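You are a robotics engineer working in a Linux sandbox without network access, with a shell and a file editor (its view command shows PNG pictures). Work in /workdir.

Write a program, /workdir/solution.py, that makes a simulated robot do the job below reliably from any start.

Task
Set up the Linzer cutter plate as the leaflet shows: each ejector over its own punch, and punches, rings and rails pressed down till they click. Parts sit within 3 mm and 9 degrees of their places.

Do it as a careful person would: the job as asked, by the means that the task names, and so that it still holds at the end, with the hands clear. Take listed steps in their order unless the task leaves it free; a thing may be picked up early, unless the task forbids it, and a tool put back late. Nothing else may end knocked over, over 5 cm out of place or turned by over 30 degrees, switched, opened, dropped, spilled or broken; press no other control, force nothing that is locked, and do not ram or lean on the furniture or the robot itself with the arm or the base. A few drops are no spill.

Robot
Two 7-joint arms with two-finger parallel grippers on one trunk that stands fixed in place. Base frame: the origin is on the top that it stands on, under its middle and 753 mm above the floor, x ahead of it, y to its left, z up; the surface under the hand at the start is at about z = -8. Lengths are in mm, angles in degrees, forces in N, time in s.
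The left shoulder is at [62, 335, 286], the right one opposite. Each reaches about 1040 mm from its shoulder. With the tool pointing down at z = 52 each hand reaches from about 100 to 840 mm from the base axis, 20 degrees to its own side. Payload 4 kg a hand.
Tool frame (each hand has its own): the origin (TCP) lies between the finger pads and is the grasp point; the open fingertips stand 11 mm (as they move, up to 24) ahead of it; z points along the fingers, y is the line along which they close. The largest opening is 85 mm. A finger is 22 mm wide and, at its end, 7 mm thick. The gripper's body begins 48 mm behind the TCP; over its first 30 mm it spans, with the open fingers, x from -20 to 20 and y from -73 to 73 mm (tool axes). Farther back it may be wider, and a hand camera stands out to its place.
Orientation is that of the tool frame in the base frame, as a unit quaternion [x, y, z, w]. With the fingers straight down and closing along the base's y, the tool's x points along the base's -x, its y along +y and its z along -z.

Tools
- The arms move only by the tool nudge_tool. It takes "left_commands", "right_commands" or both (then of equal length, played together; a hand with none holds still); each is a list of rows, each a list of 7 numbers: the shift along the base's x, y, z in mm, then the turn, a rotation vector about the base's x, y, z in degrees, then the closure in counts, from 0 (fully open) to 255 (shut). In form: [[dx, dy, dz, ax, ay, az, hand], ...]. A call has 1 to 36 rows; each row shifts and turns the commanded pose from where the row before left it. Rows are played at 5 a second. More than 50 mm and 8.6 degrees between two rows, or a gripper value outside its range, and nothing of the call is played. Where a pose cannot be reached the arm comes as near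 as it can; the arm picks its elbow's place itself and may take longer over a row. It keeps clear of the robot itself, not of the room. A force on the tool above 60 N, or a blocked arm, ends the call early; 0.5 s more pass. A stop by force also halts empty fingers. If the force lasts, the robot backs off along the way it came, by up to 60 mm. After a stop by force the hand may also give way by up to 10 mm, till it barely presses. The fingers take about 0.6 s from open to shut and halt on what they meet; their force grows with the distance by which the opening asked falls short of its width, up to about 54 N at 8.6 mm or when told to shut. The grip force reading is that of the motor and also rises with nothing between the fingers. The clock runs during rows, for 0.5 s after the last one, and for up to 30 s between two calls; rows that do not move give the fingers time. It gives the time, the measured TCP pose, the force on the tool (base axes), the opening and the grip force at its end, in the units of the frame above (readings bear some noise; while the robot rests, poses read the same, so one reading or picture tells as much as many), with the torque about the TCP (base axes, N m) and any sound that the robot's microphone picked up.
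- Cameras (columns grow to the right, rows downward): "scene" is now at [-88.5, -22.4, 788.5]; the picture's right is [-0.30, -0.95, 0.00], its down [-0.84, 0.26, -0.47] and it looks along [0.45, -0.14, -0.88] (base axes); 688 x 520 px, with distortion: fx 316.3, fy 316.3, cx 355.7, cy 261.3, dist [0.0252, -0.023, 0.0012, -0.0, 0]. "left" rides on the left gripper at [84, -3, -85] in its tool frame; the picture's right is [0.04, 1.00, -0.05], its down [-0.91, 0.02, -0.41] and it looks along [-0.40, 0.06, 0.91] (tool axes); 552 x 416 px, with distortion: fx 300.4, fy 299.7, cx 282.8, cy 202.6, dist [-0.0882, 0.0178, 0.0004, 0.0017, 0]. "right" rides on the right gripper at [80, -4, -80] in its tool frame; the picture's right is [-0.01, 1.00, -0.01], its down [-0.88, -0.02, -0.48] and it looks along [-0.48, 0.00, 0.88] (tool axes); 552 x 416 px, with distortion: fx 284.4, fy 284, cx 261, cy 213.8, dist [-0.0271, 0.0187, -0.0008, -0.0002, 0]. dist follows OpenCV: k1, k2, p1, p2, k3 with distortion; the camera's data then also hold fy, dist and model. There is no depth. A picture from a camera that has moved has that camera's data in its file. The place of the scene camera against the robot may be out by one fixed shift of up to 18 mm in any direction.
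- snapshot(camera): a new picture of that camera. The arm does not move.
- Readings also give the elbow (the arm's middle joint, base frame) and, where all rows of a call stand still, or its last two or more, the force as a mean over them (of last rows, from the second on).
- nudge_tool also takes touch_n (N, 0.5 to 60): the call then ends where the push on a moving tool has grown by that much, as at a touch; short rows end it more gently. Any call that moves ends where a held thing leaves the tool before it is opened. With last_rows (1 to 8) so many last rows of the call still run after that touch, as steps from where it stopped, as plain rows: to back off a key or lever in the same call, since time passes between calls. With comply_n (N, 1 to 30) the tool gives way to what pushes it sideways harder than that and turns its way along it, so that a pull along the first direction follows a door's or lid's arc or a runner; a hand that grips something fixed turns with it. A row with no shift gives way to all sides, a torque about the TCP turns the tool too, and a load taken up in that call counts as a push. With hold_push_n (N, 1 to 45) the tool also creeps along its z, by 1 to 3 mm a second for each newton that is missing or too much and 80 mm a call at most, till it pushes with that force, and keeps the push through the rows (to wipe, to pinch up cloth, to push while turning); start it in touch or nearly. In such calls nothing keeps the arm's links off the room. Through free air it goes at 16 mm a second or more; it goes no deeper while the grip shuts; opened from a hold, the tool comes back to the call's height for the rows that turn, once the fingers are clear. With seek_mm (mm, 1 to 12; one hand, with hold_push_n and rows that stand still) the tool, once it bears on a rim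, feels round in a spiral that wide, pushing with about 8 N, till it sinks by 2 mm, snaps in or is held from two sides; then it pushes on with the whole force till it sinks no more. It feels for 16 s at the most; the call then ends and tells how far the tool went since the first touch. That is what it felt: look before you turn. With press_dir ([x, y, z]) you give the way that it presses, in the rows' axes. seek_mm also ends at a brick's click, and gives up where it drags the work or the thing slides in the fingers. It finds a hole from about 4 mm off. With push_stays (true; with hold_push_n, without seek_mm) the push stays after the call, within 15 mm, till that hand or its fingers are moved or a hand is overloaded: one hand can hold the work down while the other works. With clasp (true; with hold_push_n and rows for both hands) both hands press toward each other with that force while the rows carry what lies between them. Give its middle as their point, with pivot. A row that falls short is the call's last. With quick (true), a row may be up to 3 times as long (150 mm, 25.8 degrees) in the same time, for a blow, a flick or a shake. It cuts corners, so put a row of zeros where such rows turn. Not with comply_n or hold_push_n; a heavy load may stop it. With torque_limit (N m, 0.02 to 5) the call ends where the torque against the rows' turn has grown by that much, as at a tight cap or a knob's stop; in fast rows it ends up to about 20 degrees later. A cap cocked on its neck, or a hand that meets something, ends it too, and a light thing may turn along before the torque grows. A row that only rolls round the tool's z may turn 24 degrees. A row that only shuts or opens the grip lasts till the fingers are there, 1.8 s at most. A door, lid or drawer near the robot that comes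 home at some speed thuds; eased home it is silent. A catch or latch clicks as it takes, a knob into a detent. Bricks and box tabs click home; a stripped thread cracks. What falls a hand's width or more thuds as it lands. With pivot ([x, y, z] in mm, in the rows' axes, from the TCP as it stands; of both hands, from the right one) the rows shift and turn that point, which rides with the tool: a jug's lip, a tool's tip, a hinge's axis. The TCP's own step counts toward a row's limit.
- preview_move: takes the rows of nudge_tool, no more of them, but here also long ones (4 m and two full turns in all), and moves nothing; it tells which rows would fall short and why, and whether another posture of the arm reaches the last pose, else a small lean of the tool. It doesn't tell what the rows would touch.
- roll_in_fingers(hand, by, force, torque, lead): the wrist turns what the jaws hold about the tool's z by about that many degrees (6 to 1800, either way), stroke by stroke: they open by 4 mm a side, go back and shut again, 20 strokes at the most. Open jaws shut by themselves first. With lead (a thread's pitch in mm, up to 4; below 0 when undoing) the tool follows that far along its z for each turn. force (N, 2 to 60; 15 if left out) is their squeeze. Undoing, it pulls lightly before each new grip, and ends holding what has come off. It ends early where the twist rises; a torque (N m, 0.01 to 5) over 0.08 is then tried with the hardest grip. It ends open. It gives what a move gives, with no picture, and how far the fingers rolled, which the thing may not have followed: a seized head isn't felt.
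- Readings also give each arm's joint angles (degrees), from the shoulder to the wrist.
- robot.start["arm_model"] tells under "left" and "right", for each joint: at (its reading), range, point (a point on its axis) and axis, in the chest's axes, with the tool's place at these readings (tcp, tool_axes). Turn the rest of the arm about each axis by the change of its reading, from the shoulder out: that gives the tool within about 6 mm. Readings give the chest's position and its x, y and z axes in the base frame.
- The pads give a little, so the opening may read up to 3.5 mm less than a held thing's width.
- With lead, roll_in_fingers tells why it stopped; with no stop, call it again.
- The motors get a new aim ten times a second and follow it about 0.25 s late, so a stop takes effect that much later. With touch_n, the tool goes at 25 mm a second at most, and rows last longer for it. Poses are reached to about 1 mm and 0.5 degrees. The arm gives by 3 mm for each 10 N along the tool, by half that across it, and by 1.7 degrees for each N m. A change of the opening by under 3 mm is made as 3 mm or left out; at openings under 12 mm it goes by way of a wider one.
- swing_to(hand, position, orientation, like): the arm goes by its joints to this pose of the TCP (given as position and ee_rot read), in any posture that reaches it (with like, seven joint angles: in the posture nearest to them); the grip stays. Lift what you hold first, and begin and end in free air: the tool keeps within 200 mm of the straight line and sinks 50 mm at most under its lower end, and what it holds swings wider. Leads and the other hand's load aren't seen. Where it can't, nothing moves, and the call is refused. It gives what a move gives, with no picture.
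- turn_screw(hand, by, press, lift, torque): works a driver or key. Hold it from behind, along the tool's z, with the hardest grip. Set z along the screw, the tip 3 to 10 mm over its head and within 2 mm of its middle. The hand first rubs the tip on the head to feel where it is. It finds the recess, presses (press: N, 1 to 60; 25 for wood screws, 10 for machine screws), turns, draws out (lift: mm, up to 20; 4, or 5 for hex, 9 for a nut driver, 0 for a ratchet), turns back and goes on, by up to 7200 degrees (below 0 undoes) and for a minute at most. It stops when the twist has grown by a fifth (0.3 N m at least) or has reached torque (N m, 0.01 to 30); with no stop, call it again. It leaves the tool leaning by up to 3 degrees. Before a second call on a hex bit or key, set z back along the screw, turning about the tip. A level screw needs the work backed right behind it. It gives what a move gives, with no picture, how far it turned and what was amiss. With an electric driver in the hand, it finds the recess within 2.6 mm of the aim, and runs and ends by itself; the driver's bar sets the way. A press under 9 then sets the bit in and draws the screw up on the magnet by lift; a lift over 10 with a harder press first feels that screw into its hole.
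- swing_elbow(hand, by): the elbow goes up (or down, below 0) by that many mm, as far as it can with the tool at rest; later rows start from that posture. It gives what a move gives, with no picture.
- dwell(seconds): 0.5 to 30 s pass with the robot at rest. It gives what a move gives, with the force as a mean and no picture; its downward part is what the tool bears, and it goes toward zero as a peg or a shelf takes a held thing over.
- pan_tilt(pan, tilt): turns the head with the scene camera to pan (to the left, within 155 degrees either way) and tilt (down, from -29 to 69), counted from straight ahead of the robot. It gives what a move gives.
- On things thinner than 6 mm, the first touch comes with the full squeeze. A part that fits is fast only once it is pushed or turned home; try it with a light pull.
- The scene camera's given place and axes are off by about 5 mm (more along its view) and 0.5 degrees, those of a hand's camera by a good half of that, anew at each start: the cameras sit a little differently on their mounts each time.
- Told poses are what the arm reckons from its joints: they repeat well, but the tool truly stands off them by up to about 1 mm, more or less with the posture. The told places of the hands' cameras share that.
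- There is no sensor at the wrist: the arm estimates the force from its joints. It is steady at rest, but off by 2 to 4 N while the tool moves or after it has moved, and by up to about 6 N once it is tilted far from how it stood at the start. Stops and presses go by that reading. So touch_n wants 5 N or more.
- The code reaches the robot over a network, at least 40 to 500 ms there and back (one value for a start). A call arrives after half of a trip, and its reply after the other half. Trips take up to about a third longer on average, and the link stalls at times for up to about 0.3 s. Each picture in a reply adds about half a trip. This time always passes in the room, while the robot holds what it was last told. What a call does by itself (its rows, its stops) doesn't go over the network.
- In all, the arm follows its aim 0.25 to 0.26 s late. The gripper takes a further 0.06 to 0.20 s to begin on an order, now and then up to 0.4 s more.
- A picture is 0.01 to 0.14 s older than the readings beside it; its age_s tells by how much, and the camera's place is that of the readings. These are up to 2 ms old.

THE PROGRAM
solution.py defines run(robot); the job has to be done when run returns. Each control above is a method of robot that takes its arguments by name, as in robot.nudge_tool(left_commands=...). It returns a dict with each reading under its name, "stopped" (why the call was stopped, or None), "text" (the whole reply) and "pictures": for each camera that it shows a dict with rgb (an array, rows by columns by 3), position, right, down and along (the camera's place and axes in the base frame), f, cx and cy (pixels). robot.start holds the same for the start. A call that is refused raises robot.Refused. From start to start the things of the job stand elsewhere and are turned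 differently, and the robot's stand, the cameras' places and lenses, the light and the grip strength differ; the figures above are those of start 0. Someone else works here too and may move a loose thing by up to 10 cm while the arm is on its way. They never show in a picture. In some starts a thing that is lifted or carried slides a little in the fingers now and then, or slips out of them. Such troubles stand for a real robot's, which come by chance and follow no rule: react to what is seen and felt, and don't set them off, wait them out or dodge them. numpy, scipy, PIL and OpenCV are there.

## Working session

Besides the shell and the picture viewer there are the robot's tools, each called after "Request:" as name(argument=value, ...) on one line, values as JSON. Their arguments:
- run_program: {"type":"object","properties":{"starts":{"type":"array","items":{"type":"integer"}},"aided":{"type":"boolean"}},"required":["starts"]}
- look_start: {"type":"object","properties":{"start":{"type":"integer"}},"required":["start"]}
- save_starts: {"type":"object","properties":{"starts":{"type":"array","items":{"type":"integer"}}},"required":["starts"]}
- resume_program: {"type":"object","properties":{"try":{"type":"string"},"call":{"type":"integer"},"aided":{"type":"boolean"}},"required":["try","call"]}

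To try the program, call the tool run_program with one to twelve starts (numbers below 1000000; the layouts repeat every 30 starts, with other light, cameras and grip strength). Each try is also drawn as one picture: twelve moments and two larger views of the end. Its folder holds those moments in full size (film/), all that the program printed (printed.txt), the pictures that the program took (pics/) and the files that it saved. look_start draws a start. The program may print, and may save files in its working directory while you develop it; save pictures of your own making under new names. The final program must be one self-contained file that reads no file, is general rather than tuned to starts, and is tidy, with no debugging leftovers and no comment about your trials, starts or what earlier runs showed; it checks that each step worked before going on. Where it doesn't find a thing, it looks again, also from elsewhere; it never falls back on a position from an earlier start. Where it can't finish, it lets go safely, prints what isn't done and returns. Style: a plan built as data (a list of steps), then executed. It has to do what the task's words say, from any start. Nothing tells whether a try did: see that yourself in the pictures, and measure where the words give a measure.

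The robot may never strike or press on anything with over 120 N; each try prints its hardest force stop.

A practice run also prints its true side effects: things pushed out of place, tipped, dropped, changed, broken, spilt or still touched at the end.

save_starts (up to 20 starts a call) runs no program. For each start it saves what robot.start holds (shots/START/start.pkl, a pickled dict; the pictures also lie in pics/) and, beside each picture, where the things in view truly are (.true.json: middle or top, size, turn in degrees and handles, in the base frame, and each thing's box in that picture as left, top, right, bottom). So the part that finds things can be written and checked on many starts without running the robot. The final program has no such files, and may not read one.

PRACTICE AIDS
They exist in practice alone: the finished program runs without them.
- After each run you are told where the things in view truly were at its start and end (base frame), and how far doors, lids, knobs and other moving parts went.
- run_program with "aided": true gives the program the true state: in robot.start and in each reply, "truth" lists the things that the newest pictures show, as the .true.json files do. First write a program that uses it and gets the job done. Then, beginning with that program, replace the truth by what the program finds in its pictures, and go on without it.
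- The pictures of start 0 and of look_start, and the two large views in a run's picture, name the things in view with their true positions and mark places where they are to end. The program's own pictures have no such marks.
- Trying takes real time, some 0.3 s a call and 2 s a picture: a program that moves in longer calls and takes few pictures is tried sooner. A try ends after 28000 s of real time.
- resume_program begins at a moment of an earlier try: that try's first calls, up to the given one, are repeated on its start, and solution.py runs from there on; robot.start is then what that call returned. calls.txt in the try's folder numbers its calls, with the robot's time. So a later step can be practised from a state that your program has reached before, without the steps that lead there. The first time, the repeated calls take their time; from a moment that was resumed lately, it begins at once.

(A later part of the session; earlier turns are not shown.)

```bash
cd /workdir && sed -n 1,480p solution.py
```

```text
"""Sets up the Linzer cutter plate: punches, ejectors, fluted rings and roller rails.

Every part is a prism. Its pose is found by matching its edges to the hand cameras' pictures,
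first where it lies, then between the fingers, and at last on the plate.
Lengths are in mm. A pose is a 4 x 4 matrix; a part's origin is the middle of its underside.
"""
import re
from collections import namedtuple
from contextlib import suppress
from copy import copy
from functools import cached_property, lru_cache
from itertools import permutations

import cv2
import numpy as np
from scipy import ndimage
from scipy.spatial import ConvexHull, cKDTree
from scipy.spatial.transform import Rotation

# --------------------------------------------------------------------------- geometry

X, Y, Z = np.eye(3)
DOWN = np.diag([-1.0, 1.0, -1.0])


def norm(v):
    return np.linalg.norm(v, axis=-1)


def unit(v):
    v = np.asarray(v, float)
    return v / np.maximum(norm(v), 1e-9)[..., None]


def turn(vector):
    """Rotation matrices from rotation vectors in degrees."""
    vector = np.asarray(vector, float)
    flat = Rotation.from_rotvec(np.radians(vector).reshape(-1, 3)).as_matrix()
    return flat.reshape(vector.shape[:-1] + (3, 3))


def turn_vector(matrix):
    return Rotation.from_matrix(matrix).as_rotvec(degrees=True)


def angle_between(a, b):
    return np.degrees(np.arccos(np.clip(np.sum(unit(a) * unit(b), axis=-1), -1, 1)))


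def turn_onto(a, b):
    """The least rotation that takes direction a to direction b."""
    axis = np.cross(a, b)
    if norm(axis) < 1e-9:
        axis = np.cross(a, [0.6, 0.8, 0.1])
    return turn(unit(axis) * angle_between(a, b))


def pose(position=(0, 0, 0), rotation=np.eye(3)):
    matrix = np.eye(4)
    matrix[:3, :3], matrix[:3, 3] = rotation, position
    return matrix


def inverse(p):
    return pose(-p[:3, :3].T @ p[:3, 3], p[:3, :3].T)


def apply(p, points):
    return np.asarray(points) @ p[:3, :3].T + p[:3, 3]


def shifted(p, shift):
    return pose(p[:3, 3] + shift, p[:3, :3])


def turned(p, rotation, about):
    return pose(about + rotation @ (p[:3, 3] - about), rotation @ p[:3, :3])


def heading(v):
    return np.degrees(np.arctan2(v[1], v[0]))


def polar(radius, degrees):
    a = np.radians(degrees)
    return np.stack([radius * np.cos(a), radius * np.sin(a)], axis=-1)


def grid(*axes):
    return np.stack(np.meshgrid(*axes, indexing="ij"), axis=-1).reshape(-1, len(axes)).astype(float)


# --------------------------------------------------------------------------- shapes

CONVEX, CONCAVE, SMOOTH = range(3)


def circle(radius, corners=32):
    return polar(radius, np.arange(corners) * 360 / corners)


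def rectangle(length, width):
    return np.array([[1, 1], [-1, 1], [-1, -1], [1, -1]]) * [length / 2, width / 2]


def side_normals(outline):
    along = unit(np.roll(outline, -1, 0) - outline)
    return np.c_[along[:, 1], -along[:, 0]]


def widened(outline, by):
    """The outline moved outward; sharp points are cut off."""
    after = side_normals(outline)
    corners = []
    for point, a, b in zip(outline, np.roll(after, 1, 0), after):
        if by > 0 and a @ b < -0.1 and a[0] * b[1] > a[1] * b[0]:
            mid = unit(a + b)
            corners += [point + by * (n + mid) / (1 + n @ mid) for n in (a, b)]
        else:
            corners.append(point + by * (a + b) / (1 + a @ b))
    return np.array(corners)


class Shape:
    """A body made of upright walls. A wall is (outline, low, high, is_hole, stands_on_floor)."""

    BOUNDS = np.vstack([np.c_[circle(1, 24), np.zeros(24)], Z, -Z])

    def __init__(self, walls, spacing=2.0):
        edges, sides, solids = [], [], []
        for index, (outline, low, high, hole, floored) in enumerate(walls):
            normals = np.c_[side_normals(outline) * (-1 if hole else 1), np.zeros(len(outline))]
            for i, (a, b) in enumerate(zip(outline, np.roll(outline, -1, 0))):
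                n, before, along = normals[i], normals[i - 1], unit(np.r_[b - a, 0])
                sides.append(np.r_[a, b - a, low, high])
                count = int(np.ceil(norm(b - a) / spacing))
                step = norm(b - a) / count
                for xy in a + np.outer(np.arange(count) + 0.5, b - a) / count:
                    edges.append([*xy, high, *along, *n, *Z, step, CONVEX, index])
                    edges.append([*xy, low, *along, *n, *(Z if floored else -Z), step,
                                  CONCAVE if floored else CONVEX, index])
                kind = SMOOTH if n @ before > 0.62 else CONCAVE if before @ along > 0 else CONVEX
                count = int(np.ceil((high - low) / spacing))
                step = (high - low) / count
                for z in low + step * (np.arange(count) + 0.5):
                    edges.append([*a, z, *Z, *n, *before, step, kind, index])
            if not hole:
                solids.append(np.array([[*p, z] for p in outline for z in (low, high)]))
        edges = np.array(edges)
        self.points, self.along, self.face_a, self.face_b = np.split(edges[:, :12], 4, axis=1)
        self.length, self.kind, self.wall = edges[:, 12:].T
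        self.sides = np.array(sides, np.float32)
        self.extents = np.array([(corners @ self.BOUNDS.T).max(0) for corners in solids])
        self.outline, _, self.height = walls[0][:3]
        self.corners = solids[0]
        self.middle = Z * self.height / 2
        self.radius = norm(self.corners - self.middle).max()
        self.crosswise = abs(self.along @ (X if self.radius > 2 * self.height else Z)) < 0.9

    def visible(self, eye):
        """Indices of the edge points that show from the eye, given in the body's own frame."""
        rays = eye - self.points
        a, b = (rays * self.face_a).sum(1) > 0, (rays * self.face_b).sum(1) > 0
        facing = np.where(self.kind == CONVEX, a | b, np.where(self.kind == CONCAVE, a & b, a ^ b))
        index = np.flatnonzero(facing & (self.length > 0))
        px, py, pz = self.points[index].astype(np.float32).T[..., None]
        rx, ry, rz = unit(rays[index]).astype(np.float32).T[..., None]
        ax, ay, ex, ey, low, high = self.sides.T
        cross = rx * ey - ry * ex + np.float32(1e-9)
        reach = ((ax - px) * ey - (ay - py) * ex) / cross
        share = ((ax - px) * ry - (ay - py) * rx) / cross
        z = pz + reach * rz
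        hidden = (reach > 0.2) & (share >= 0) & (share <= 1) & (z > low) & (z < high)
        return index[~hidden.any(1)]

    def distance(self, points):
        """How far the points (in the body's frame) lie outside it; holes count as filled."""
        reach = points @ self.BOUNDS.T
        distance = (reach - self.extents.max(0)).max(1)
        near = distance < 15
        distance[near] = (reach[near][:, None] - self.extents).max(2).min(1)
        return distance


# --------------------------------------------------------------------------- the kit and the gripper

# Proportions of the kit for a plate 240 mm long; its true scale is measured.
DECK, BOSS, PITCH, PIN_X, PIN_Y, TALL, RECESS = 14.0, 5.0, 74.3, 85.4, 58.3, 29.0, 6.2
HALF_HEART = np.array([[11.25, 0.7], [12.5, 4.5], [11.4, 8.5], [8.35, 11.05], [4.1, 10.95]])
FIGURES = {  # core outline, the punch's margin around it, turns that map it onto itself
    "star": (polar(np.tile([12.45, 6.4], 5), 90 + 36 * np.arange(10)), 1.0, 5),
    "heart": (np.vstack([[0, -12.05], HALF_HEART, [0, 7.25], HALF_HEART[::-1] * [-1, 1]]), 0.0, 1),
    "diamond": (np.array([[9.7, 0], [0, 13.55], [-9.7, 0], [0, -13.55]]), 0.65, 2),
}
KIT = [(kind, name) for kind in ("punch", "ejector") for name in FIGURES] + [("ring", "")] * 3 + [("rail", "")] * 2


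def figure(name, play=0.0):
    core, margin, _ = FIGURES[name]
    return widened(core, margin + play)


def flutes(radius, corners):
    a = np.arange(corners) * 360 / corners
    return polar(radius + 0.52 * np.cos(np.radians(12 * a)) - 0.09 * np.cos(np.radians(24 * a)), a)


def scaled(walls, scale, spacing):
    return Shape([(o * scale, low * scale, high * scale, *rest) for o, low, high, *rest in walls], spacing)


def plate_shape(scale, pockets=(), spacing=3.0):
    walls = [(rectangle(239.1, 139.2), 0, DECK, False, False)]
    for x in (-PITCH, 0, PITCH):
        walls.append((circle(21.9) + [x, 0], DECK, DECK + BOSS - 0.3, False, True))
    for x, name in zip((-PITCH, 0, PITCH), pockets):
        walls.append((figure(name, 1.1 if name == "diamond" else 0.75) + [x, 0], DECK, DECK + BOSS - 0.3, True, True))
    for centre in rectangle(2 * PIN_X, 2 * PIN_Y):
        walls.append((circle(3, 10) + centre, DECK, DECK + 11.5, False, True))
    return scaled(walls, scale, spacing)


def part_shape(kind, name, scale, spacing):
    if kind == "punch":
        return scaled([(figure(name), 0, TALL, False, False)], scale, spacing)
    if kind == "ejector":
        return scaled([(circle(21.35), 0.4, 14.8, False, False),
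                       (figure(name, 1.3 if name == "diamond" else 0.95), 0.4, 14.8, True, False)], scale, spacing)
    if kind == "rail":
        holes = [(circle(4.0, 8) + [x, 0], 0.3, TALL - 0.3, True, False) for x in (-PIN_X, PIN_X)]
        return scaled([(rectangle(220.6, 18), 0.3, TALL - 0.3, False, False)] + holes, scale, 2 * spacing)
    corners = 72 if spacing < 3 else 36
    ring = scaled([(flutes(23.55, corners), 0, TALL, False, False),
                   (flutes(23.5, corners), 0, TALL, True, False)], scale, 1.3 * spacing)
    below_bevel = (ring.wall == 0) & (ring.points[:, 2] < ring.height - 1)
    ring.points[below_bevel, :2] *= 1.045
    ring.outline, ring.corners = ring.outline * 1.045, ring.corners * [1.045, 1.045, 1]
    ring.extents[:, :-2] *= 1.045
    return ring


def hollow_punch(name, scale):
    """A punch with the hollow in its cutting end, for when it is known which end that is."""
    hollow = figure(name, -0.6), TALL - RECESS, TALL, True, True
    punch = scaled([(figure(name), 0, TALL, False, False), hollow], scale, 2.0)
    punch.length[(punch.wall == 1) & (punch.points[:, 2] > punch.height - 0.1)] = 0
    return punch


def crown(shape):
    """The shape with only its upper edges, which show even where its foot is hidden or mirrors the plate."""
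    top = copy(shape)
    top.length = shape.length * (shape.points[:, 2] > shape.height - 1.2 * RECESS)
    return top


def slab(length, width, height, spacing=8.0):
    return Shape([(rectangle(length, width), 0, height, False, False)], spacing)


def fingertip(gap):
    """How far the fingertips stand ahead of the TCP at this opening."""
    return np.sqrt(57.5 ** 2 - (gap / 2 - 5.6) ** 2) - 33.0


def closure_for(gap):
    return float(np.interp(gap, [0, 11.2, 21.6, 31.7, 41.6, 52.1, 85], [252, 220, 190, 160, 130, 100, 0]))


def finger_boxes(gap):
    """The fingers and their links as boxes (low corner, high corner) in the tool frame."""
    tip, half = fingertip(gap), gap / 2
    boxes = np.array([[[-11, half, tip - 15], [11, half + 7.5, tip]],
                      [[-11, half, tip - 38], [11, half + 15, tip - 15]],
                      [[-14, half, tip - 44], [14, half + 24, tip - 38]],
                      [[-20, half, tip - 62], [20, half + 32, tip - 44]],
                      [[-20, 0, -95], [20, 58 + 0.4 * half, tip - 59]]])
    return np.concatenate([boxes, np.sort(boxes * [1, -1, 1], axis=1)])


def box_skin(box, spacing):
    points = grid(*[np.linspace(a, b, int((b - a) / spacing) + 2) for a, b in np.transpose(box)])
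    return points[(np.isclose(points, box[0]) | np.isclose(points, box[1])).any(1)]


BODY_BOXES = [[[-38, -38, -145], [38, 38, -70]],    # palm
              [[38, -28, -122], [112, 28, -72]],    # hand camera
              [[-46, -50, -205], [80, 50, -145]]]   # wrist


def pad_model(gap):
    """The two finger pads as a shape, and its pose in the tool frame."""
    arc = polar(5.3, np.linspace(0, 90, 5)) + [5.7, -5.3]
    outline = np.vstack([[11, -35], arc, arc[::-1] * [-1, 1], [-11, -35]])
    pads = Shape([(outline, gap / 2, gap / 2 + 6.4, False, False),
                  (outline, -gap / 2 - 6.4, -gap / 2, False, False)], 1.0)
    x, y, z = pads.points.T
    rubber = (x > 10.99) & (abs(z) < gap / 2 + 0.01)
    z[rubber] += 1.15 * np.sign(z[rubber])
    pads.length[y < -33] = 0
    return pads, pose(Z * fingertip(gap), turn(90 * X))


@lru_cache(maxsize=None)
def gripper_skin(gap):
    """Points on the gripper's surface in the tool frame, for an opening in whole mm."""
    spacings = [5, 8, 14, 18, 30] * 2 + [35] * 3
    points = np.vstack([box_skin(box, s) for box, s in zip([*finger_boxes(gap), *np.array(BODY_BOXES)], spacings)])
    pads, tips = pad_model(gap)
    rounded, limit = apply(tips, pads.points[pads.along[:, 2] == 0]), fingertip(gap) - 3
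    return np.vstack([points[points[:, 2] < limit], rounded[rounded[:, 2] > limit]])


class Thing:
    """A body on the table; its pose is None while its place is unknown."""

    def __init__(self, name, shape, at=None):
        self.name, self.shape, self.pose = name, shape, at

    @property
    def middle(self):
        return apply(self.pose, self.shape.middle)


class Part(Thing):
    """A part of the kit.

    Heights above its seat: it is lined up at `hover`, and first meets its guide at `entry`.
    If it stops higher than `proud`, it has caught on a rim.
    """

    def __init__(self, kind, figure_name, scale):
        super().__init__(f"{figure_name} {kind}".strip(), part_shape(kind, figure_name, scale, 2.0))
        self.kind, self.figure, self.seated = kind, figure_name, False
        self.moves = self.mishaps = 0
        self.sketch = part_shape(kind, figure_name, scale, 4.5)
        self.detail = hollow_punch(figure_name, scale) if kind == "punch" else self.shape
        self.entry = scale * {"punch": BOSS, "ejector": TALL - BOSS, "ring": BOSS + 15, "rail": 14}[kind]
        self.hover = scale * TALL + (26 if kind == "rail" else 10)
        self.proud = 6.0 if kind == "rail" else 3.4
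        self.fold = FIGURES[figure_name][2] if figure_name else {"ring": 12, "rail": 2}[kind]
        self.flip = turned(np.eye(4), turn(180 * Y), self.shape.corners.mean(0) * Z)
        self.symmetries = [pose(rotation=turn(Z * 360 * k / self.fold)) for k in range(self.fold)]

    @property
    def tilt(self):
        return angle_between(self.pose[:3, 2], Z)

    def flats(self):
        """The directions across it in which flat pads hold it steady."""
        hull = self.shape.outline[ConvexHull(self.shape.outline).vertices]
        lengths = norm(np.roll(hull, -1, 0) - hull)
        angles = heading(side_normals(hull)[lengths > 0.4 * lengths.max()].T)
        return [np.r_[way, 0] for way in polar(1, np.unique((angles % 180).round(1) % 180))]

    def squeeze(self, across):
        """Its width in this direction, and the middle between the places where the pads would touch."""
        reach = self.shape.corners @ across
        ends = [self.shape.corners[abs(reach - end) < 0.2] for end in (reach.min(), reach.max())]
        along = np.cross(across, Z)
        spans = np.sort([[(end @ along).min(), (end @ along).max()] for end in ends], axis=None)
        middle = self.shape.middle + along * spans[1:3].mean()
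        return np.ptp(reach), middle + across * ((reach.min() + reach.max()) / 2 - middle @ across)

    def attitudes(self):
        """The ways it may lie on a level top."""
        if self.kind == "rail":
            return [turn(Z * a) @ turn(X * roll) for a, roll in grid(range(0, 180, 2), [0, 90])]
        spins = turn(np.outer(np.arange(0, 360 / self.fold, 15), Z))
        lying = [turn(Z * a) @ turn(X * 90) @ spin for a in range(0, 180, 15) for spin in spins]
        return [*spins, *(lying if self.kind == "punch" or self.kind == "ring" and self.mishaps else [])]


# --------------------------------------------------------------------------- pictures

def lookup(image, pixels):
    pixels = np.asarray(pixels, np.float32)
    table = pixels.reshape(len(pixels), -1, 2)
    values = [cv2.remap(image, table[i:i + 30000], None, cv2.INTER_LINEAR) for i in range(0, len(table), 30000)]
    return np.concatenate(values).reshape(pixels.shape[:-1] + image.shape[2:])


class View:
    """One picture with its camera. `mount` is the shared correction of that camera's told pose."""

    def __init__(self, picture, mount, tool=None, gap=85.0):
        self.rgb = np.asarray(picture["rgb"])
        axes = np.array([picture["right"], picture["down"], picture["along"]]).T
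        self.told = pose(picture["position"], Rotation.from_matrix(axes).as_matrix())
        self.mount, self.tool, self.gap = mount, tool, gap
        self.focal = np.array([picture["f"], picture.get("fy", picture["f"])])
        self.centre = np.array([picture["cx"], picture["cy"]])
        self.distortion = picture.get("dist", np.zeros(5))
        self.size = np.array(self.rgb.shape[1::-1])
        logs = np.log(self.rgb.astype(np.float32) + 25)
        self.colour = logs @ np.float32([[0.3, 0.6, 0.1], [0.9, -0.9, 0], [0.4, 0.4, -0.8]]).T
        sharp = cv2.GaussianBlur(self.colour, (0, 0), 0.6) - cv2.GaussianBlur(self.colour, (0, 0), 4)
        self.slope = [cv2.Scharr(sharp, -1, 1, 0) / 32, cv2.Scharr(sharp, -1, 0, 1) / 32]
        self.grain = max(0.003, float(np.median(norm(np.dstack(self.slope)))))
        self.free = self.unmasked().free
        if tool is not None:
            for box in finger_boxes(gap):
                self.blank(apply(tool, grid(*box.T)), 3)

    @property
    def pose(self):
        return self.told @ self.mount

    @property
    def eye(self):
        return self.pose[:3, 3]

    def project(self, points):
        camera = self.pose
        local = (points - camera[:3, 3]) @ camera[:3, :3]
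        depth = np.maximum(local[..., 2], 1.0)
        x, y = local[..., 0] / depth, local[..., 1] / depth
        k1, k2, p1, p2, k3 = self.distortion
        r = np.minimum(x * x + y * y, 2.2)
        gain = 1 + r * (k1 + r * (k2 + r * k3)) + 2 * np.clip(p1 * y + p2 * x, -0.02, 0.02)
        return np.stack([x * gain + p2 * r, y * gain + p1 * r], axis=-1) * self.focal + self.centre

    def blank(self, points, margin):
        """Rules out the part of the picture that these points' hull covers."""
        ahead = points[(points - self.eye) @ self.pose[:3, 2] > 10]
        if len(ahead):
            hull = cv2.convexHull(self.project(ahead).round().astype(np.int32))
            cv2.fillConvexPoly(self.free, hull, 0)
            cv2.polylines(self.free, [hull], True, 0, 2 * margin + 1)

    def unmasked(self):
        view = copy(self)
        view.free = np.pad(np.ones(self.size[::-1] - 6, np.uint8), 3)
        return view

    def without(self, things, flats=()):
        """This picture with the things ruled out, and of the flat ones just their edges."""
        view = copy(self)
        view.free = self.free.copy()
        for thing in things:
            if thing not in flats:
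                view.blank(apply(thing.pose, thing.shape.points), 2)
        for flat in flats:
            _, pixels, normals, lengths = self.edges(flat.shape, flat.pose)
            half = normals[:, ::-1] * [0.5, -0.5] * lengths[:, None]
            cv2.polylines(view.free, list(np.stack([pixels - half, pixels + half], 1).round().astype(np.int32)), False, 0, 6)
        return view

    def busyness(self, points):
        """How much the picture round each point shows edges of all directions, unlike wood grain."""
        gx, gy = self.slope
        weight = self.free / ((gx * gx + gy * gy).sum(2) + (6 * self.grain) ** 2)
        a, b, c = (cv2.GaussianBlur((p * q).sum(2) * weight, (0, 0), 2700 / self.eye[2])
                   for p, q in ((gx, gx), (gx, gy), (gy, gy)))
        return lookup((a + c) / 2 - np.hypot((a - c) / 2, b), self.project(points))

    def shows(self, pixels):
        column, row = np.moveaxis(np.clip(pixels.round(), 0, self.size - 1).astype(int), -1, 0)
        return self.free[row, column] > 0

    def covers(self, point, radius):
        """Whether anything within the radius of the point may show, and from near enough to tell."""
        distance = norm(point - self.eye)
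        outside = abs(self.project(np.array(point)) - self.size / 2) - self.size / 2
        return distance < 400 + radius / 2 and outside.max() < radius * self.focal[0] / distance

    def edges(self, shape, at):
        """The shape's edge points that show in this picture: indices, pixels, normals, lengths in pixels."""
        index = shape.visible(apply(inverse(at), self.eye))
        pixels = self.project(apply(at, shape.points[index]))
        shown = self.shows(pixels)
        index, pixels = index[shown], pixels[shown]
        along = (self.project(apply(at, shape.points[index] + 0.1 * shape.along[index])) - pixels) * 10
        normals = unit(along[:, ::-1] * [1, -1])
        return index, pixels, normals, norm(along) * shape.length[index]

    def contrast(self, pixels, normals, offsets):
        """How strongly the picture changes across each edge point, at offsets along its normal."""
        where = pixels[:, None] + normals[:, None] * offsets[:, None]
        gx, gy = (lookup(slope, where) for slope in self.slope)
```

```bash
cd /workdir && sed -n 480,1000p solution.py
```

```text
        gx, gy = (lookup(slope, where) for slope in self.slope)
        nx, ny = normals.astype(np.float32).T[..., None, None]
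        across, along = ((gx * nx + gy * ny) ** 2).sum(-1), ((gy * nx - gx * ny) ** 2).sum(-1)
        return np.sqrt(np.maximum(across - 2 * along, 0)) / self.grain


# --------------------------------------------------------------------------- matching shapes to pictures

CHANCE = 0.35  # the belief in an edge below which it counts against a match


def belief(contrast):
    return contrast ** 2 / (contrast ** 2 + 6.0)


def nearest_edges(view, pixels, normals, reach):
    """Offset to the likeliest picture edge along each normal, and the belief in it."""
    offsets = np.arange(-np.ceil(reach) - 0.5, np.ceil(reach) + 1, 0.5)
    profile = view.contrast(pixels, normals, offsets)
    left, mid, right = profile[:, :-2], profile[:, 1:-1], profile[:, 2:]
    merit = np.sqrt(mid) * belief(mid) * (mid >= left) * (mid > right) * np.exp(-(offsets[1:-1] / reach) ** 2)
    best = np.arange(len(pixels)), merit.argmax(1)
    bend = np.minimum(left[best] + right[best] - 2 * mid[best], -1e-6)
    offset = offsets[1:-1][best[1]] + np.clip(0.25 * (left[best] - right[best]) / bend, -0.25, 0.25)
    return offset, belief(mid[best]) * (merit[best] > 0)


def adjust(sightings, spreads, reaches):
    """Fits parameters so that the shapes' edges lie on the pictures' edges.

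    sightings(parameters) lists (shape, view, pose); such a pose may stretch its shape.
    `spreads` are the parameters' expected errors, `reaches` the search widths in pixels, one a round.
    """
    spreads = np.asarray(spreads, float)
    values = np.zeros(len(spreads))
    for reach in reaches:
        rows, misses, weights = [], [], []
        variants = [sightings(values + step) for step in 0.01 * np.eye(len(values))]
        for k, (shape, view, at) in enumerate(sightings(values)):
            index, pixels, normals, lengths = view.edges(shape, at)
            if len(index):
                miss, trust = nearest_edges(view, pixels, normals, reach)
                moved = np.array([apply(variant[k][2], shape.points[index]) for variant in variants])
                rows.append(((view.project(moved) - pixels) * normals).sum(-1).T * 100)
                misses.append(miss)
                weights.append(trust * np.minimum(lengths, 6) / 6)
        if not rows:
            break
        rows, misses, weights = np.vstack(rows), np.concatenate(misses), np.concatenate(weights)
        step = np.zeros(len(values))
        for _ in range(3):
            w = weights / (1 + ((misses - rows @ step) / (0.35 * reach)) ** 2)
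            step = np.linalg.solve((rows.T * w) @ rows + np.diag(spreads ** -2),
                                   rows.T @ (w * misses) - values / spreads ** 2)
        values = values + step
    return values


def varied(shape, at, values):
    """The pose shifted by the first three values and turned about the shape's middle by the next three."""
    return shifted(turned(at, turn(values[3:6]), apply(at, shape.middle)), values[:3])


def fit(shape, views, start, spreads=(5, 5, 3, 8, 8, 15), reaches=(4, 3, 2, 1.5, 1.5)):
    values = adjust(lambda v: with_views(shape, views, varied(shape, start, v)), spreads, reaches)
    return varied(shape, start, values)


def refit(part, views, spreads, reaches):
    """A resting part's pose, refined. If it stands nearly upright, it stands quite upright."""
    at, spreads = part.pose, np.array(spreads, float)
    if abs(part.tilt - 90) > 83:
        at = turned(at, turn_onto(at[:3, 2], Z * at[2, 2]), part.middle + Z * part.shape.height / 2)
        spreads[3:5] = 0.01
    return fit(part.shape, views, at, spreads, reaches)


def reconciled(views, match):
    """The pictures, their cameras shifted sideways by the little that makes them agree on the match."""
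    def sightings(values):
        return [(match.shape, view, shifted(varied(match.shape, match.pose, values), view.told[:3, 0] * slip))
                for view, slip in zip(views, values[6:])]

    views = [copy(view) for view in views]
    for view, slip in zip(views, adjust(sightings, [5, 5, 3, 8, 8, 15] + [0.7] * len(views), (6, 4, 3, 2, 1.5))[6:]):
        view.told = view.told @ pose(-slip * X)
    return views


def with_views(shape, views, at):
    return [(shape, view, at) for view in views]


def support(view, pixels, normals):
    """How well the picture bears out each edge point, from 0 to 1."""
    offset, trust = nearest_edges(view, pixels, normals, 1.5)
    return trust * np.exp(-(offset / 1.5) ** 2)


class Match(Thing):
    """How well the pictures bear out a pose.

    `share` is the part of its edges that they show, `end_share` that of the edges at its ends,
    and `evidence` the sum of what speaks for and against it.
    """

    def __init__(self, shape, views, at):
        super().__init__("match", shape, at)
        self.views, totals = views, np.zeros((2, 2))
        for view in views:
            index, pixels, normals, lengths = view.edges(shape, at)
            if len(index):
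                lengths = lengths / overlap(pixels, normals, lengths)
                scores = np.array([lengths, lengths * support(view, pixels, normals)])
                totals += [scores.sum(1), scores @ shape.crosswise[index]]
        self.length, self.evidence = totals[0, 0], totals[0] @ [-CHANCE, 1]
        self.share, self.end_share = totals[:, 1] / (totals[:, 0] + 1)

    @cached_property
    def merit(self):
        """How surely the shape is there, on one scale for all shapes and places.

        It grows with how near and how often the place is seen, and falls where there are edges all round anyway.
        """
        exposure, chances = 0.1, [[0.0]]
        for view in self.views:
            index, pixels, normals, _ = view.edges(self.shape, self.pose)
            if len(index):
                size, around = view.focal[0] / norm(view.eye - self.middle), view.without([self])
                exposure += size * len(index) / len(self.shape.visible(apply(inverse(self.pose), view.eye)))
                chances += [support(view, off, normals)[around.shows(off)] for off in pixels + circle(25 * size, 8)[:, None]]
        return 2 * (self.share - np.concatenate(chances).mean()) + self.end_share + 0.8 * np.log(exposure)


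def overlap(pixels, normals, lengths):
    """How many model edges fall together at each of these edge points."""
    a, b = cKDTree(pixels).query_pairs(lengths.max() + 1, output_type="ndarray").T
    apart = pixels[a] - pixels[b]
    across, along = (apart * normals[a]).sum(1), (apart * normals[a, ::-1] * [1, -1]).sum(1)
    common = np.clip((lengths[a] + lengths[b]) / 2 - abs(along), 0, np.minimum(lengths[a], lengths[b]))
    common *= np.exp(-(across / 1.8) ** 2) * (normals[a] * normals[b]).sum(1) ** 8
    return 1 + (np.bincount(a, common, len(pixels)) + np.bincount(b, common, len(pixels))) / (lengths + 1e-6)


def edge_maps(view, middle, half, step, directions=12):
    """Evidence for edges of each direction, on a level grid about the middle."""
    cells = np.arange(-half, half + 1) * step
    points = middle + grid(cells, cells, [0])
    pixels = view.project(points)
    shown = view.shows(pixels)
    maps = np.zeros((directions, len(points)), np.float32)
    if shown.any():
        rates = np.array([view.project(points[shown] + axis) - pixels[shown] for axis in (X, Y)])
        slack = 0.6 * step * np.median(norm(rates))
        offsets = np.linspace(-slack, slack, int(1.5 * slack) + 2)
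        for k, way in enumerate(polar(1, np.arange(directions) * 180 / directions)):
            normals = unit(np.tensordot(way, rates, 1)[:, ::-1] * [1, -1])
            maps[k, shown] = belief(view.contrast(pixels[shown], normals, offsets).max(1)) - CHANCE
    return maps.reshape(directions, len(cells), len(cells))


def scan(guesses, views, reach, step):
    """Slides each guess (shape, pose) over the table. Gives (evidence, shape, pose) at its best place, best first."""
    middles = np.array([apply(at, shape.middle) for shape, at in guesses])
    middle, count = middles.mean(0), int(reach / step)
    rim = int((1.5 * max(shape.radius for shape, _ in guesses) + norm(middles - middle).max()) / step)
    scores = np.zeros((len(guesses), 2 * count + 1, 2 * count + 1), np.float32)
    for view in views:
        maps, eye = edge_maps(view, middle, count + rim, step), view.eye
        if not maps.any():
            continue
        windows = np.lib.stride_tricks.sliding_window_view(maps, scores.shape[1:], axis=(1, 2))
        for score, (shape, at) in zip(scores, guesses):
            index = shape.visible((eye - at[:3, 3]) @ at[:3, :3])
            rays = apply(at, [shape.points[index], shape.points[index] + shape.along[index]]) - eye
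            near, far = (eye - middle + rays * (middle[2] - eye[2]) / rays[..., 2:])[..., :2]
            bins = np.round(heading((far - near).T) * len(maps) / 180).astype(int) % len(maps)
            i, j = np.clip(np.round(near / step).astype(int) + rim, 0, 2 * rim).T
            score += np.tensordot(np.float32(norm(far - near) * shape.length[index]), windows[bins, i, j], 1)
    shifts = (np.array(np.unravel_index(scores.reshape(len(scores), -1).argmax(1), scores.shape[1:])).T - count) * step
    found = [(score.max(), shape, shifted(at, [*shift, 0])) for score, (shape, at), shift in zip(scores, guesses, shifts)]
    return sorted(found, key=lambda entry: -entry[0])


# --------------------------------------------------------------------------- arms

JOINT_GIVE = np.array([0.065] * 4 + [0.2] * 3)  # degrees by which each joint yields to 1 N m
TOOL_GIVE = 0.27  # mm by which the tool yields on top of that to 1 N along it


class Trouble(Exception):
    """A step went wrong in a way that a fresh look and a new attempt may mend."""


class Lost(Trouble):
    """The part at hand is not where it was thought to be."""


class Blocked(Trouble):
    """The hand has no clear way from where it is."""


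class Slack(Trouble):
    """The part stands in the seat, but the seat does not take hold of it."""


class Linkage:
    """An arm's kinematics, from the model that the robot tells."""

    def __init__(self, model, chest):
        self.points, self.axes = np.array(model["point"]) + chest, unit(model["axis"])
        self.tcp, self.tool = np.array(model["tcp"]) + chest, np.array(model["tool_axes"]).T
        self.low, self.high = np.array(model["range"]).T
        self.tcp, self.tool, self.points, self.axes = (v[0] for v in self.forward(-np.array([model["at"]])))
        self.shoulder = np.r_[self.points[0, :2], self.points[1, 2]]
        self.upper, self.fore, self.hand = np.diff([*self.points[1::2, 2], self.tcp[2]])

    def forward(self, postures):
        """TCP positions, tool axes, joint points and joint axes for rows of joint angles."""
        rotation, shift, points, axes = np.tile(np.eye(3), (len(postures), 1, 1)), 0.0, [], []
        for point, axis, angles in zip(self.points, self.axes, np.transpose(postures)):
            points.append(rotation @ point + shift)
            axes.append(rotation @ axis)
            rotation = rotation @ turn(angles[:, None] * axis)
            shift = points[-1] - rotation @ point
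        return rotation @ self.tcp + shift, rotation @ self.tool, np.stack(points, 1), np.stack(axes, 1)

    def tools(self, postures):
        return [pose(*pair) for pair in zip(*self.forward(postures)[:2])]

    def follow(self, postures, goal, rounds=7):
        """Bends each posture by the least that reaches the goal; keeps those within the joints' ranges."""
        for _ in range(rounds):
            tcp, tool, points, axes = self.forward(postures)
            error = np.c_[(goal[:3, 3] - tcp) / 300, np.radians(turn_vector(goal[:3, :3] @ tool.transpose(0, 2, 1)))]
            rates = np.concatenate([np.cross(axes, tcp[:, None] - points) / 300, axes], axis=2)
            step = rates @ np.linalg.solve(rates.transpose(0, 2, 1) @ rates + 1e-4 * np.eye(6), error[..., None])
            postures = postures + np.clip(np.degrees(step[..., 0]), -20, 20)
        return postures[(abs(error).max(1) < 0.004) & (self.room(postures).min(1) > 1.5)]

    def trace(self, posture, path):
        """The postures that the arm takes when its tool is led along the path; None if a joint runs out."""
        postures = [posture[None]]
        for tool in path:
            postures.append(self.follow(postures[-1], tool, 4))
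            if not len(postures[-1]):
                return None
        return np.vstack(postures)

    def raised(self, posture, tool, rise):
        """The tool pose and posture after as much of the rise as is in reach."""
        for share in (1, 0.6, 0.3):
            top = shifted(tool, Z * rise * share)
            for bent in self.follow(posture[None], top):
                if self.room(bent)[3] > 12:
                    return top, bent
        return tool, posture

    def sweep(self, first, last, bulge):
        """Postures, a row apart, in which the wrist turns evenly while the TCP goes round the shoulder.

        The bulge takes the TCP farther from the shoulder in the middle of its way.
        """
        ends = self.forward(np.array([first, last]))[0] - self.shoulder

        def postures(count):
            radius, bearing, height = np.linspace(*np.c_[norm(ends[:, :2]), heading(ends.T), ends[:, 2]], count).T
            radius = radius + bulge * np.sin(np.linspace(0, np.pi, count))
            line, rows = np.c_[polar(radius, bearing), height] + self.shoulder, np.linspace(first, last, count)
            for _ in range(8):
                tcp, _, points, axes = self.forward(rows)
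                rates = np.cross(axes, tcp[:, None] - points)[:, :4]
                step = rates @ np.linalg.solve(rates.transpose(0, 2, 1) @ rates + 3000 * np.eye(3), (line - tcp)[..., None])
                rows[:, :4] = np.clip(rows[:, :4] + np.degrees(step[..., 0]), self.low[:4] + 3, self.high[:4] - 3)
            return rows

        tcp, tool = self.forward(postures(40))[:2]
        turning = norm(turn_vector(tool[1:] @ tool[:-1].transpose(0, 2, 1))).max() / 8.2
        return postures(int(39 * max(turning, norm(np.diff(tcp, axis=0)).max() / 40)) + 2)

    def pressing(self, posture, tool, force):
        """The pose to aim at so that the yielding arm stays at the tool pose and pushes straight down."""
        tcp, _, points, axes = (v[0] for v in self.forward(posture[None]))
        levers = np.cross(axes, tcp - points)
        bends = -JOINT_GIVE * force * levers[:, 2] / 1000
        return pose(tool[:3, 3] + np.radians(bends) @ levers - TOOL_GIVE * force * Z, turn(bends @ axes) @ tool[:3, :3])

    def room(self, postures):
        return np.minimum(postures - self.low, self.high - postures)

    def to_wrist(self, tool):
        return tool[:3, 3] - self.hand * tool[:3, 2] - self.shoulder

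    def spans(self, tool):
        """Whether the wrist is neither too near the shoulder nor too far from it in this pose."""
        return 225 < norm(self.to_wrist(tool)) < self.upper + self.fore - 8

    def postures(self, goal):
        """Postures that reach the goal, with the elbow swung to several sides."""
        if not self.spans(goal):
            return np.empty((0, 7))
        reach = self.to_wrist(goal)
        span, way = norm(reach), unit(reach)
        along = (span ** 2 + self.upper ** 2 - self.fore ** 2) / (2 * span)
        up = unit(Z - way * way[2])
        swings = polar(np.sqrt(self.upper ** 2 - along ** 2), np.repeat([-45, -30, -15, 0, 15, 30, 45], 4))
        elbows = way * along + swings @ [up, np.cross(way, up)]
        flips = [np.resize([1, 1, -1, -1], len(elbows)), 1, np.resize([1, -1], len(elbows))]
        frame, angles = np.tile(np.eye(3), (len(elbows), 1, 1)), []
        for limb, flip in zip([elbows, reach - elbows, goal[None, :3, 2]], flips):
            local = (unit(limb)[:, None] @ frame)[:, 0]
            angles += [heading(local.T * flip), flip * angle_between(local, Z)]
            frame = frame @ turn(angles[-2][:, None] * Z) @ turn(angles[-1][:, None] * Y)
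        angles.append(heading((frame.transpose(0, 2, 1) @ goal[:3, :3] @ self.tool.T)[:, :, 0].T))
        return self.follow(np.transpose(angles) * np.sign(self.axes.sum(1)), goal, 4)

    def strain(self, postures):
        """Grows as postures near the joints' ends, straighten the wrist or swing the elbow aside."""
        axes = self.forward(postures)[3]
        cramped = (np.maximum(0, [30, 20, 30, 8, 30, 20, 40] - self.room(postures)) ** 2).sum(1) / 60
        return (cramped + 10 * axes[:, 3, 2] ** 2 + np.maximum(0, 18 - abs(postures[:, 5])) / 3
                + (postures[:, [0, 2, 4]] ** 2).sum(1) / 100 ** 2)

    def spine(self, postures, whole=False):
        """Points along the middle of the upper arm, forearm and wrist; the whole has the shoulder and hand, too."""
        tcp, _, points, _ = self.forward(postures)
        if whole:
            points = np.concatenate([points, (0.3 * points[:, -1] + 0.7 * tcp)[:, None]], axis=1)
        return np.concatenate([points[:, 2 - whole:], (points[:, 1:-1] + points[:, 2:]) / 2], axis=1)

    def apart(self, postures, points):
        """How near the arm's middle comes to the points in each posture."""
        return norm(self.spine(postures, True)[:, :, None] - points).min((1, 2))


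class Arm:
    """One arm with its gripper and camera."""

    def __init__(self, robot, side, readings):
        self.robot, self.side, self.readings = robot, side, readings
        self.outward = 1 if side == "left" else -1
        self.linkage = Linkage(robot.start["arm_model"][side], np.array(robot.start["chest position"]))
        self.mount, self.aim, self.closure = np.eye(4), self.tool, 0.0
        self.held = self.hold = self.first_hold = None
        self.clicks = self.pops = 0
        self.told_camera = inverse(self.tool) @ View(robot.start["pictures"][side], self.mount).told

    def reading(self, name):
        return np.array(self.readings[f"{self.side}_{name}"], float)

    @property
    def tool(self):
        return pose(self.reading("position"), Rotation.from_quat(self.reading("ee_rot")).as_matrix())

    @property
    def posture(self):
        return self.reading("joint angles")

    @property
    def gap(self):
        return float(self.reading("finger_gap"))

    @property
    def load(self):
        """The held part, where it is now."""
        return Thing(self.held.name, self.held.shape, self.tool @ self.hold)

    @property
    def skin(self):
        """Points on the gripper and on what it holds, in the tool frame."""
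        points = gripper_skin(round(self.gap))
        return np.vstack([points, apply(self.hold, self.held.sketch.points)]) if self.held else points

    def unload(self):
        self.held.pose, self.held = self.load.pose, None

    def heed(self, reply):
        """Takes in a reply's readings and sounds, and makes sure that a held part is still held."""
        self.readings.update(reply)
        sounds = " ".join(re.findall("heard:.*", reply["text"]))
        self.clicks += len(re.findall("snap|click", sounds))
        self.pops += sounds.count("pop")
        if self.held and (self.gap < 8 or "left the tool" in reply["text"]):
            name, self.aim = self.held.name, self.tool
            self.unload()
            raise Lost(f"the {name} slipped out")
        return reply

    def look(self):
        picture = self.heed(self.robot.snapshot(camera=self.side))["pictures"][self.side]
        return View(picture, self.mount, self.tool, self.gap)

    def looking_at(self, target, distance, bearing, slant):
        """The tool pose that puts the camera at this bearing from the target and this far off the vertical."""
        camera = self.told_camera @ self.mount
        ray = camera[:3, :3] @ unit([0, -0.2, 1])
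        lean = np.degrees(np.arctan2(-ray[0], ray[2])) - slant
        rotation = turn(Z * (bearing + 180)) @ turn(Y * lean) @ DOWN
        return pose(target - rotation @ (camera[:3, 3] + distance * ray), rotation)

    def rows(self, path, stride=45.0):
        rows = []
        for a, b in zip([self.aim] + path, path):
            step = np.r_[b[:3, 3] - a[:3, 3], turn_vector(b[:3, :3] @ a[:3, :3].T)]
            count = int(max(1, np.ceil(norm(step[:3]) / stride), np.ceil(norm(step[3:]) / 8.4)))
            rows += [[*map(float, step / count), self.closure]] * count
        return rows

    def play(self, rows, **options):
        return self.heed(self.robot.nudge_tool(**{f"{self.side}_commands": rows}, **options))

    def can_follow(self, path):
        rows = self.rows(path)
        while len(rows) > 36:
            pairs = [np.array(rows[i:i + 2]) for i in range(0, len(rows), 2)]
            rows = [[*map(float, pair[:, :6].sum(0)), self.closure] for pair in pairs]
        reply = self.robot.preview_move(**{f"{self.side}_commands": rows})
        return "fall short" not in reply["text"]

    def move(self, *path, stride=45.0, **options):
        """Moves along straight lines through the poses. Gives the reason if it was stopped.

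        Fingers that come off a rim are reported as losing a thing; the move then goes on, unless it leads down.
        """
        rows = self.rows(list(path), stride)
        for first in range(0, len(rows), 36):
            reply = self.play(rows[first:first + 36], **options)
            if reply["stopped"]:
                self.aim = self.tool
                if "left the tool" in reply["text"] and len(path) == 1 and path[0][2, 3] > self.tool[2, 3] - 3:
                    return self.move(*path, stride=stride, **options)
                return reply["stopped"]
        self.aim = path[-1]
        return None

    def shift(self, by, **options):
        return self.move(shifted(self.aim, by), **options)

    def settle(self, goal, within=0.25):
        """Moves to the goal and takes out what the joints' friction leaves of the way."""
        self.move(goal, stride=10)
        for _ in range(4):
            shift, twist = goal[:3, 3] - self.tool[:3, 3], goal[:3, :3] @ self.tool[:3, :3].T
            if norm(shift[:2]) < within and norm(turn_vector(twist)) < 1.2 * within or norm(shift) > 5:
                break
            self.move(pose(self.aim[:3, 3] + 0.9 * shift, twist @ self.aim[:3, :3]))

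    def seek(self):
        """Feels round under a light push till the held part sinks into its seat."""
        self.play([[0.0] * 6 + [self.closure]] * 5, hold_push_n=9, press_dir=[0, 0, -1], seek_mm=2.5)
        self.aim = shifted(self.tool, -Z * TOOL_GIVE * max(0.0, self.reading("force")[2]))
        self.move(self.tool)

    def press(self, most):
        """Builds up a straight downward push till something clicks or the fingers slip, and takes it off again.

        Tells whether it got through all its steps.
        """
        start, posture, clicks, force = self.tool, self.posture, self.clicks, 0.0
        for wanted in (14, 23, 31, 37, most - 4, most, most):
            force += wanted - self.reading("force")[2]
            drift = (self.tool - start)[:3, 3] * [1, 1, 0]
            stopped = self.move(self.linkage.pressing(posture, shifted(start, -drift), min(force, wanted + 20)), stride=4)
            ended = stopped or self.clicks > clicks or self.miss(start)[0] > 3.0
            if ended:
                break
        self.move(start, stride=8)
        return not ended

    def swing(self, goal, posture):
        try:
            reply = self.robot.swing_to(hand=self.side, position=goal[:3, 3].tolist(), like=posture.tolist(),
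                                        orientation=Rotation.from_matrix(goal[:3, :3]).as_quat().tolist())
        except self.robot.Refused as refusal:
            raise Blocked(f"the {self.side} arm cannot get there") from refusal
        stopped = self.heed(reply)["stopped"]
        self.aim = self.tool if stopped else goal
        return stopped

    def set_gap(self, gap):
        self.closure = 255.0 if gap <= 0 else closure_for(gap)
        self.play([[0.0] * 6 + [self.closure]])

    def miss(self, goal):
        """How far the tool is from the goal: mm, degrees."""
        return norm(goal[:3, 3] - self.tool[:3, 3]), norm(turn_vector(goal[:3, :3] @ self.tool[:3, :3].T))


# --------------------------------------------------------------------------- free space

# How far the free room reaches from the leaflet's middle, to its right and behind it.
LEFT_WALL, BACK_WALL, SHELF_SIDE, SHELF_FRONT = -662.0, 90.0, 750.0, -170.0
LEEWAY = 48.0  # kept by a passing hand from the leaflet, walls and shelf, whose places are known only roughly


class Space:
    """What stands on the table, and moves that keep clear of it."""

    def __init__(self, robot):
        self.robot = robot
        readings = dict(robot.start)
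        self.arms = [Arm(robot, side, readings) for side in ("left", "right")]
        self.floor, self.scale = -5.0, 1.0
        self.plate = self.leaflet = None
        self.boards, self.parts, self.clutter, self.doubted = [], [], [], []
        self.berths, self.parked = {}, {}
        post = slab(110, 110, 330, 50)
        mast = Shape([(circle(75, 12), 0, 850, False, False)], 50)
        self.posts = [Thing("arm's foot", post, pose(arm.linkage.shoulder * [1, 1, 0] - 20 * Z)) for arm in self.arms]
        self.posts.append(Thing("mast", mast, pose(-20 * Z)))

    def things(self, but=()):
        everything = [self.plate, self.leaflet, *self.boards, *self.parts, *self.posts]
        but = [*but, *(arm.held for arm in self.arms)]
        return [thing for thing in everything if thing not in but and thing and thing.pose is not None]

    def other(self, arm):
        return self.arms[arm is self.arms[0]]

    def clearance(self, points, but=(), enough=40.0):
        """The least distance from the points to any thing, the table, the walls behind and left of it, or the shelf."""
```

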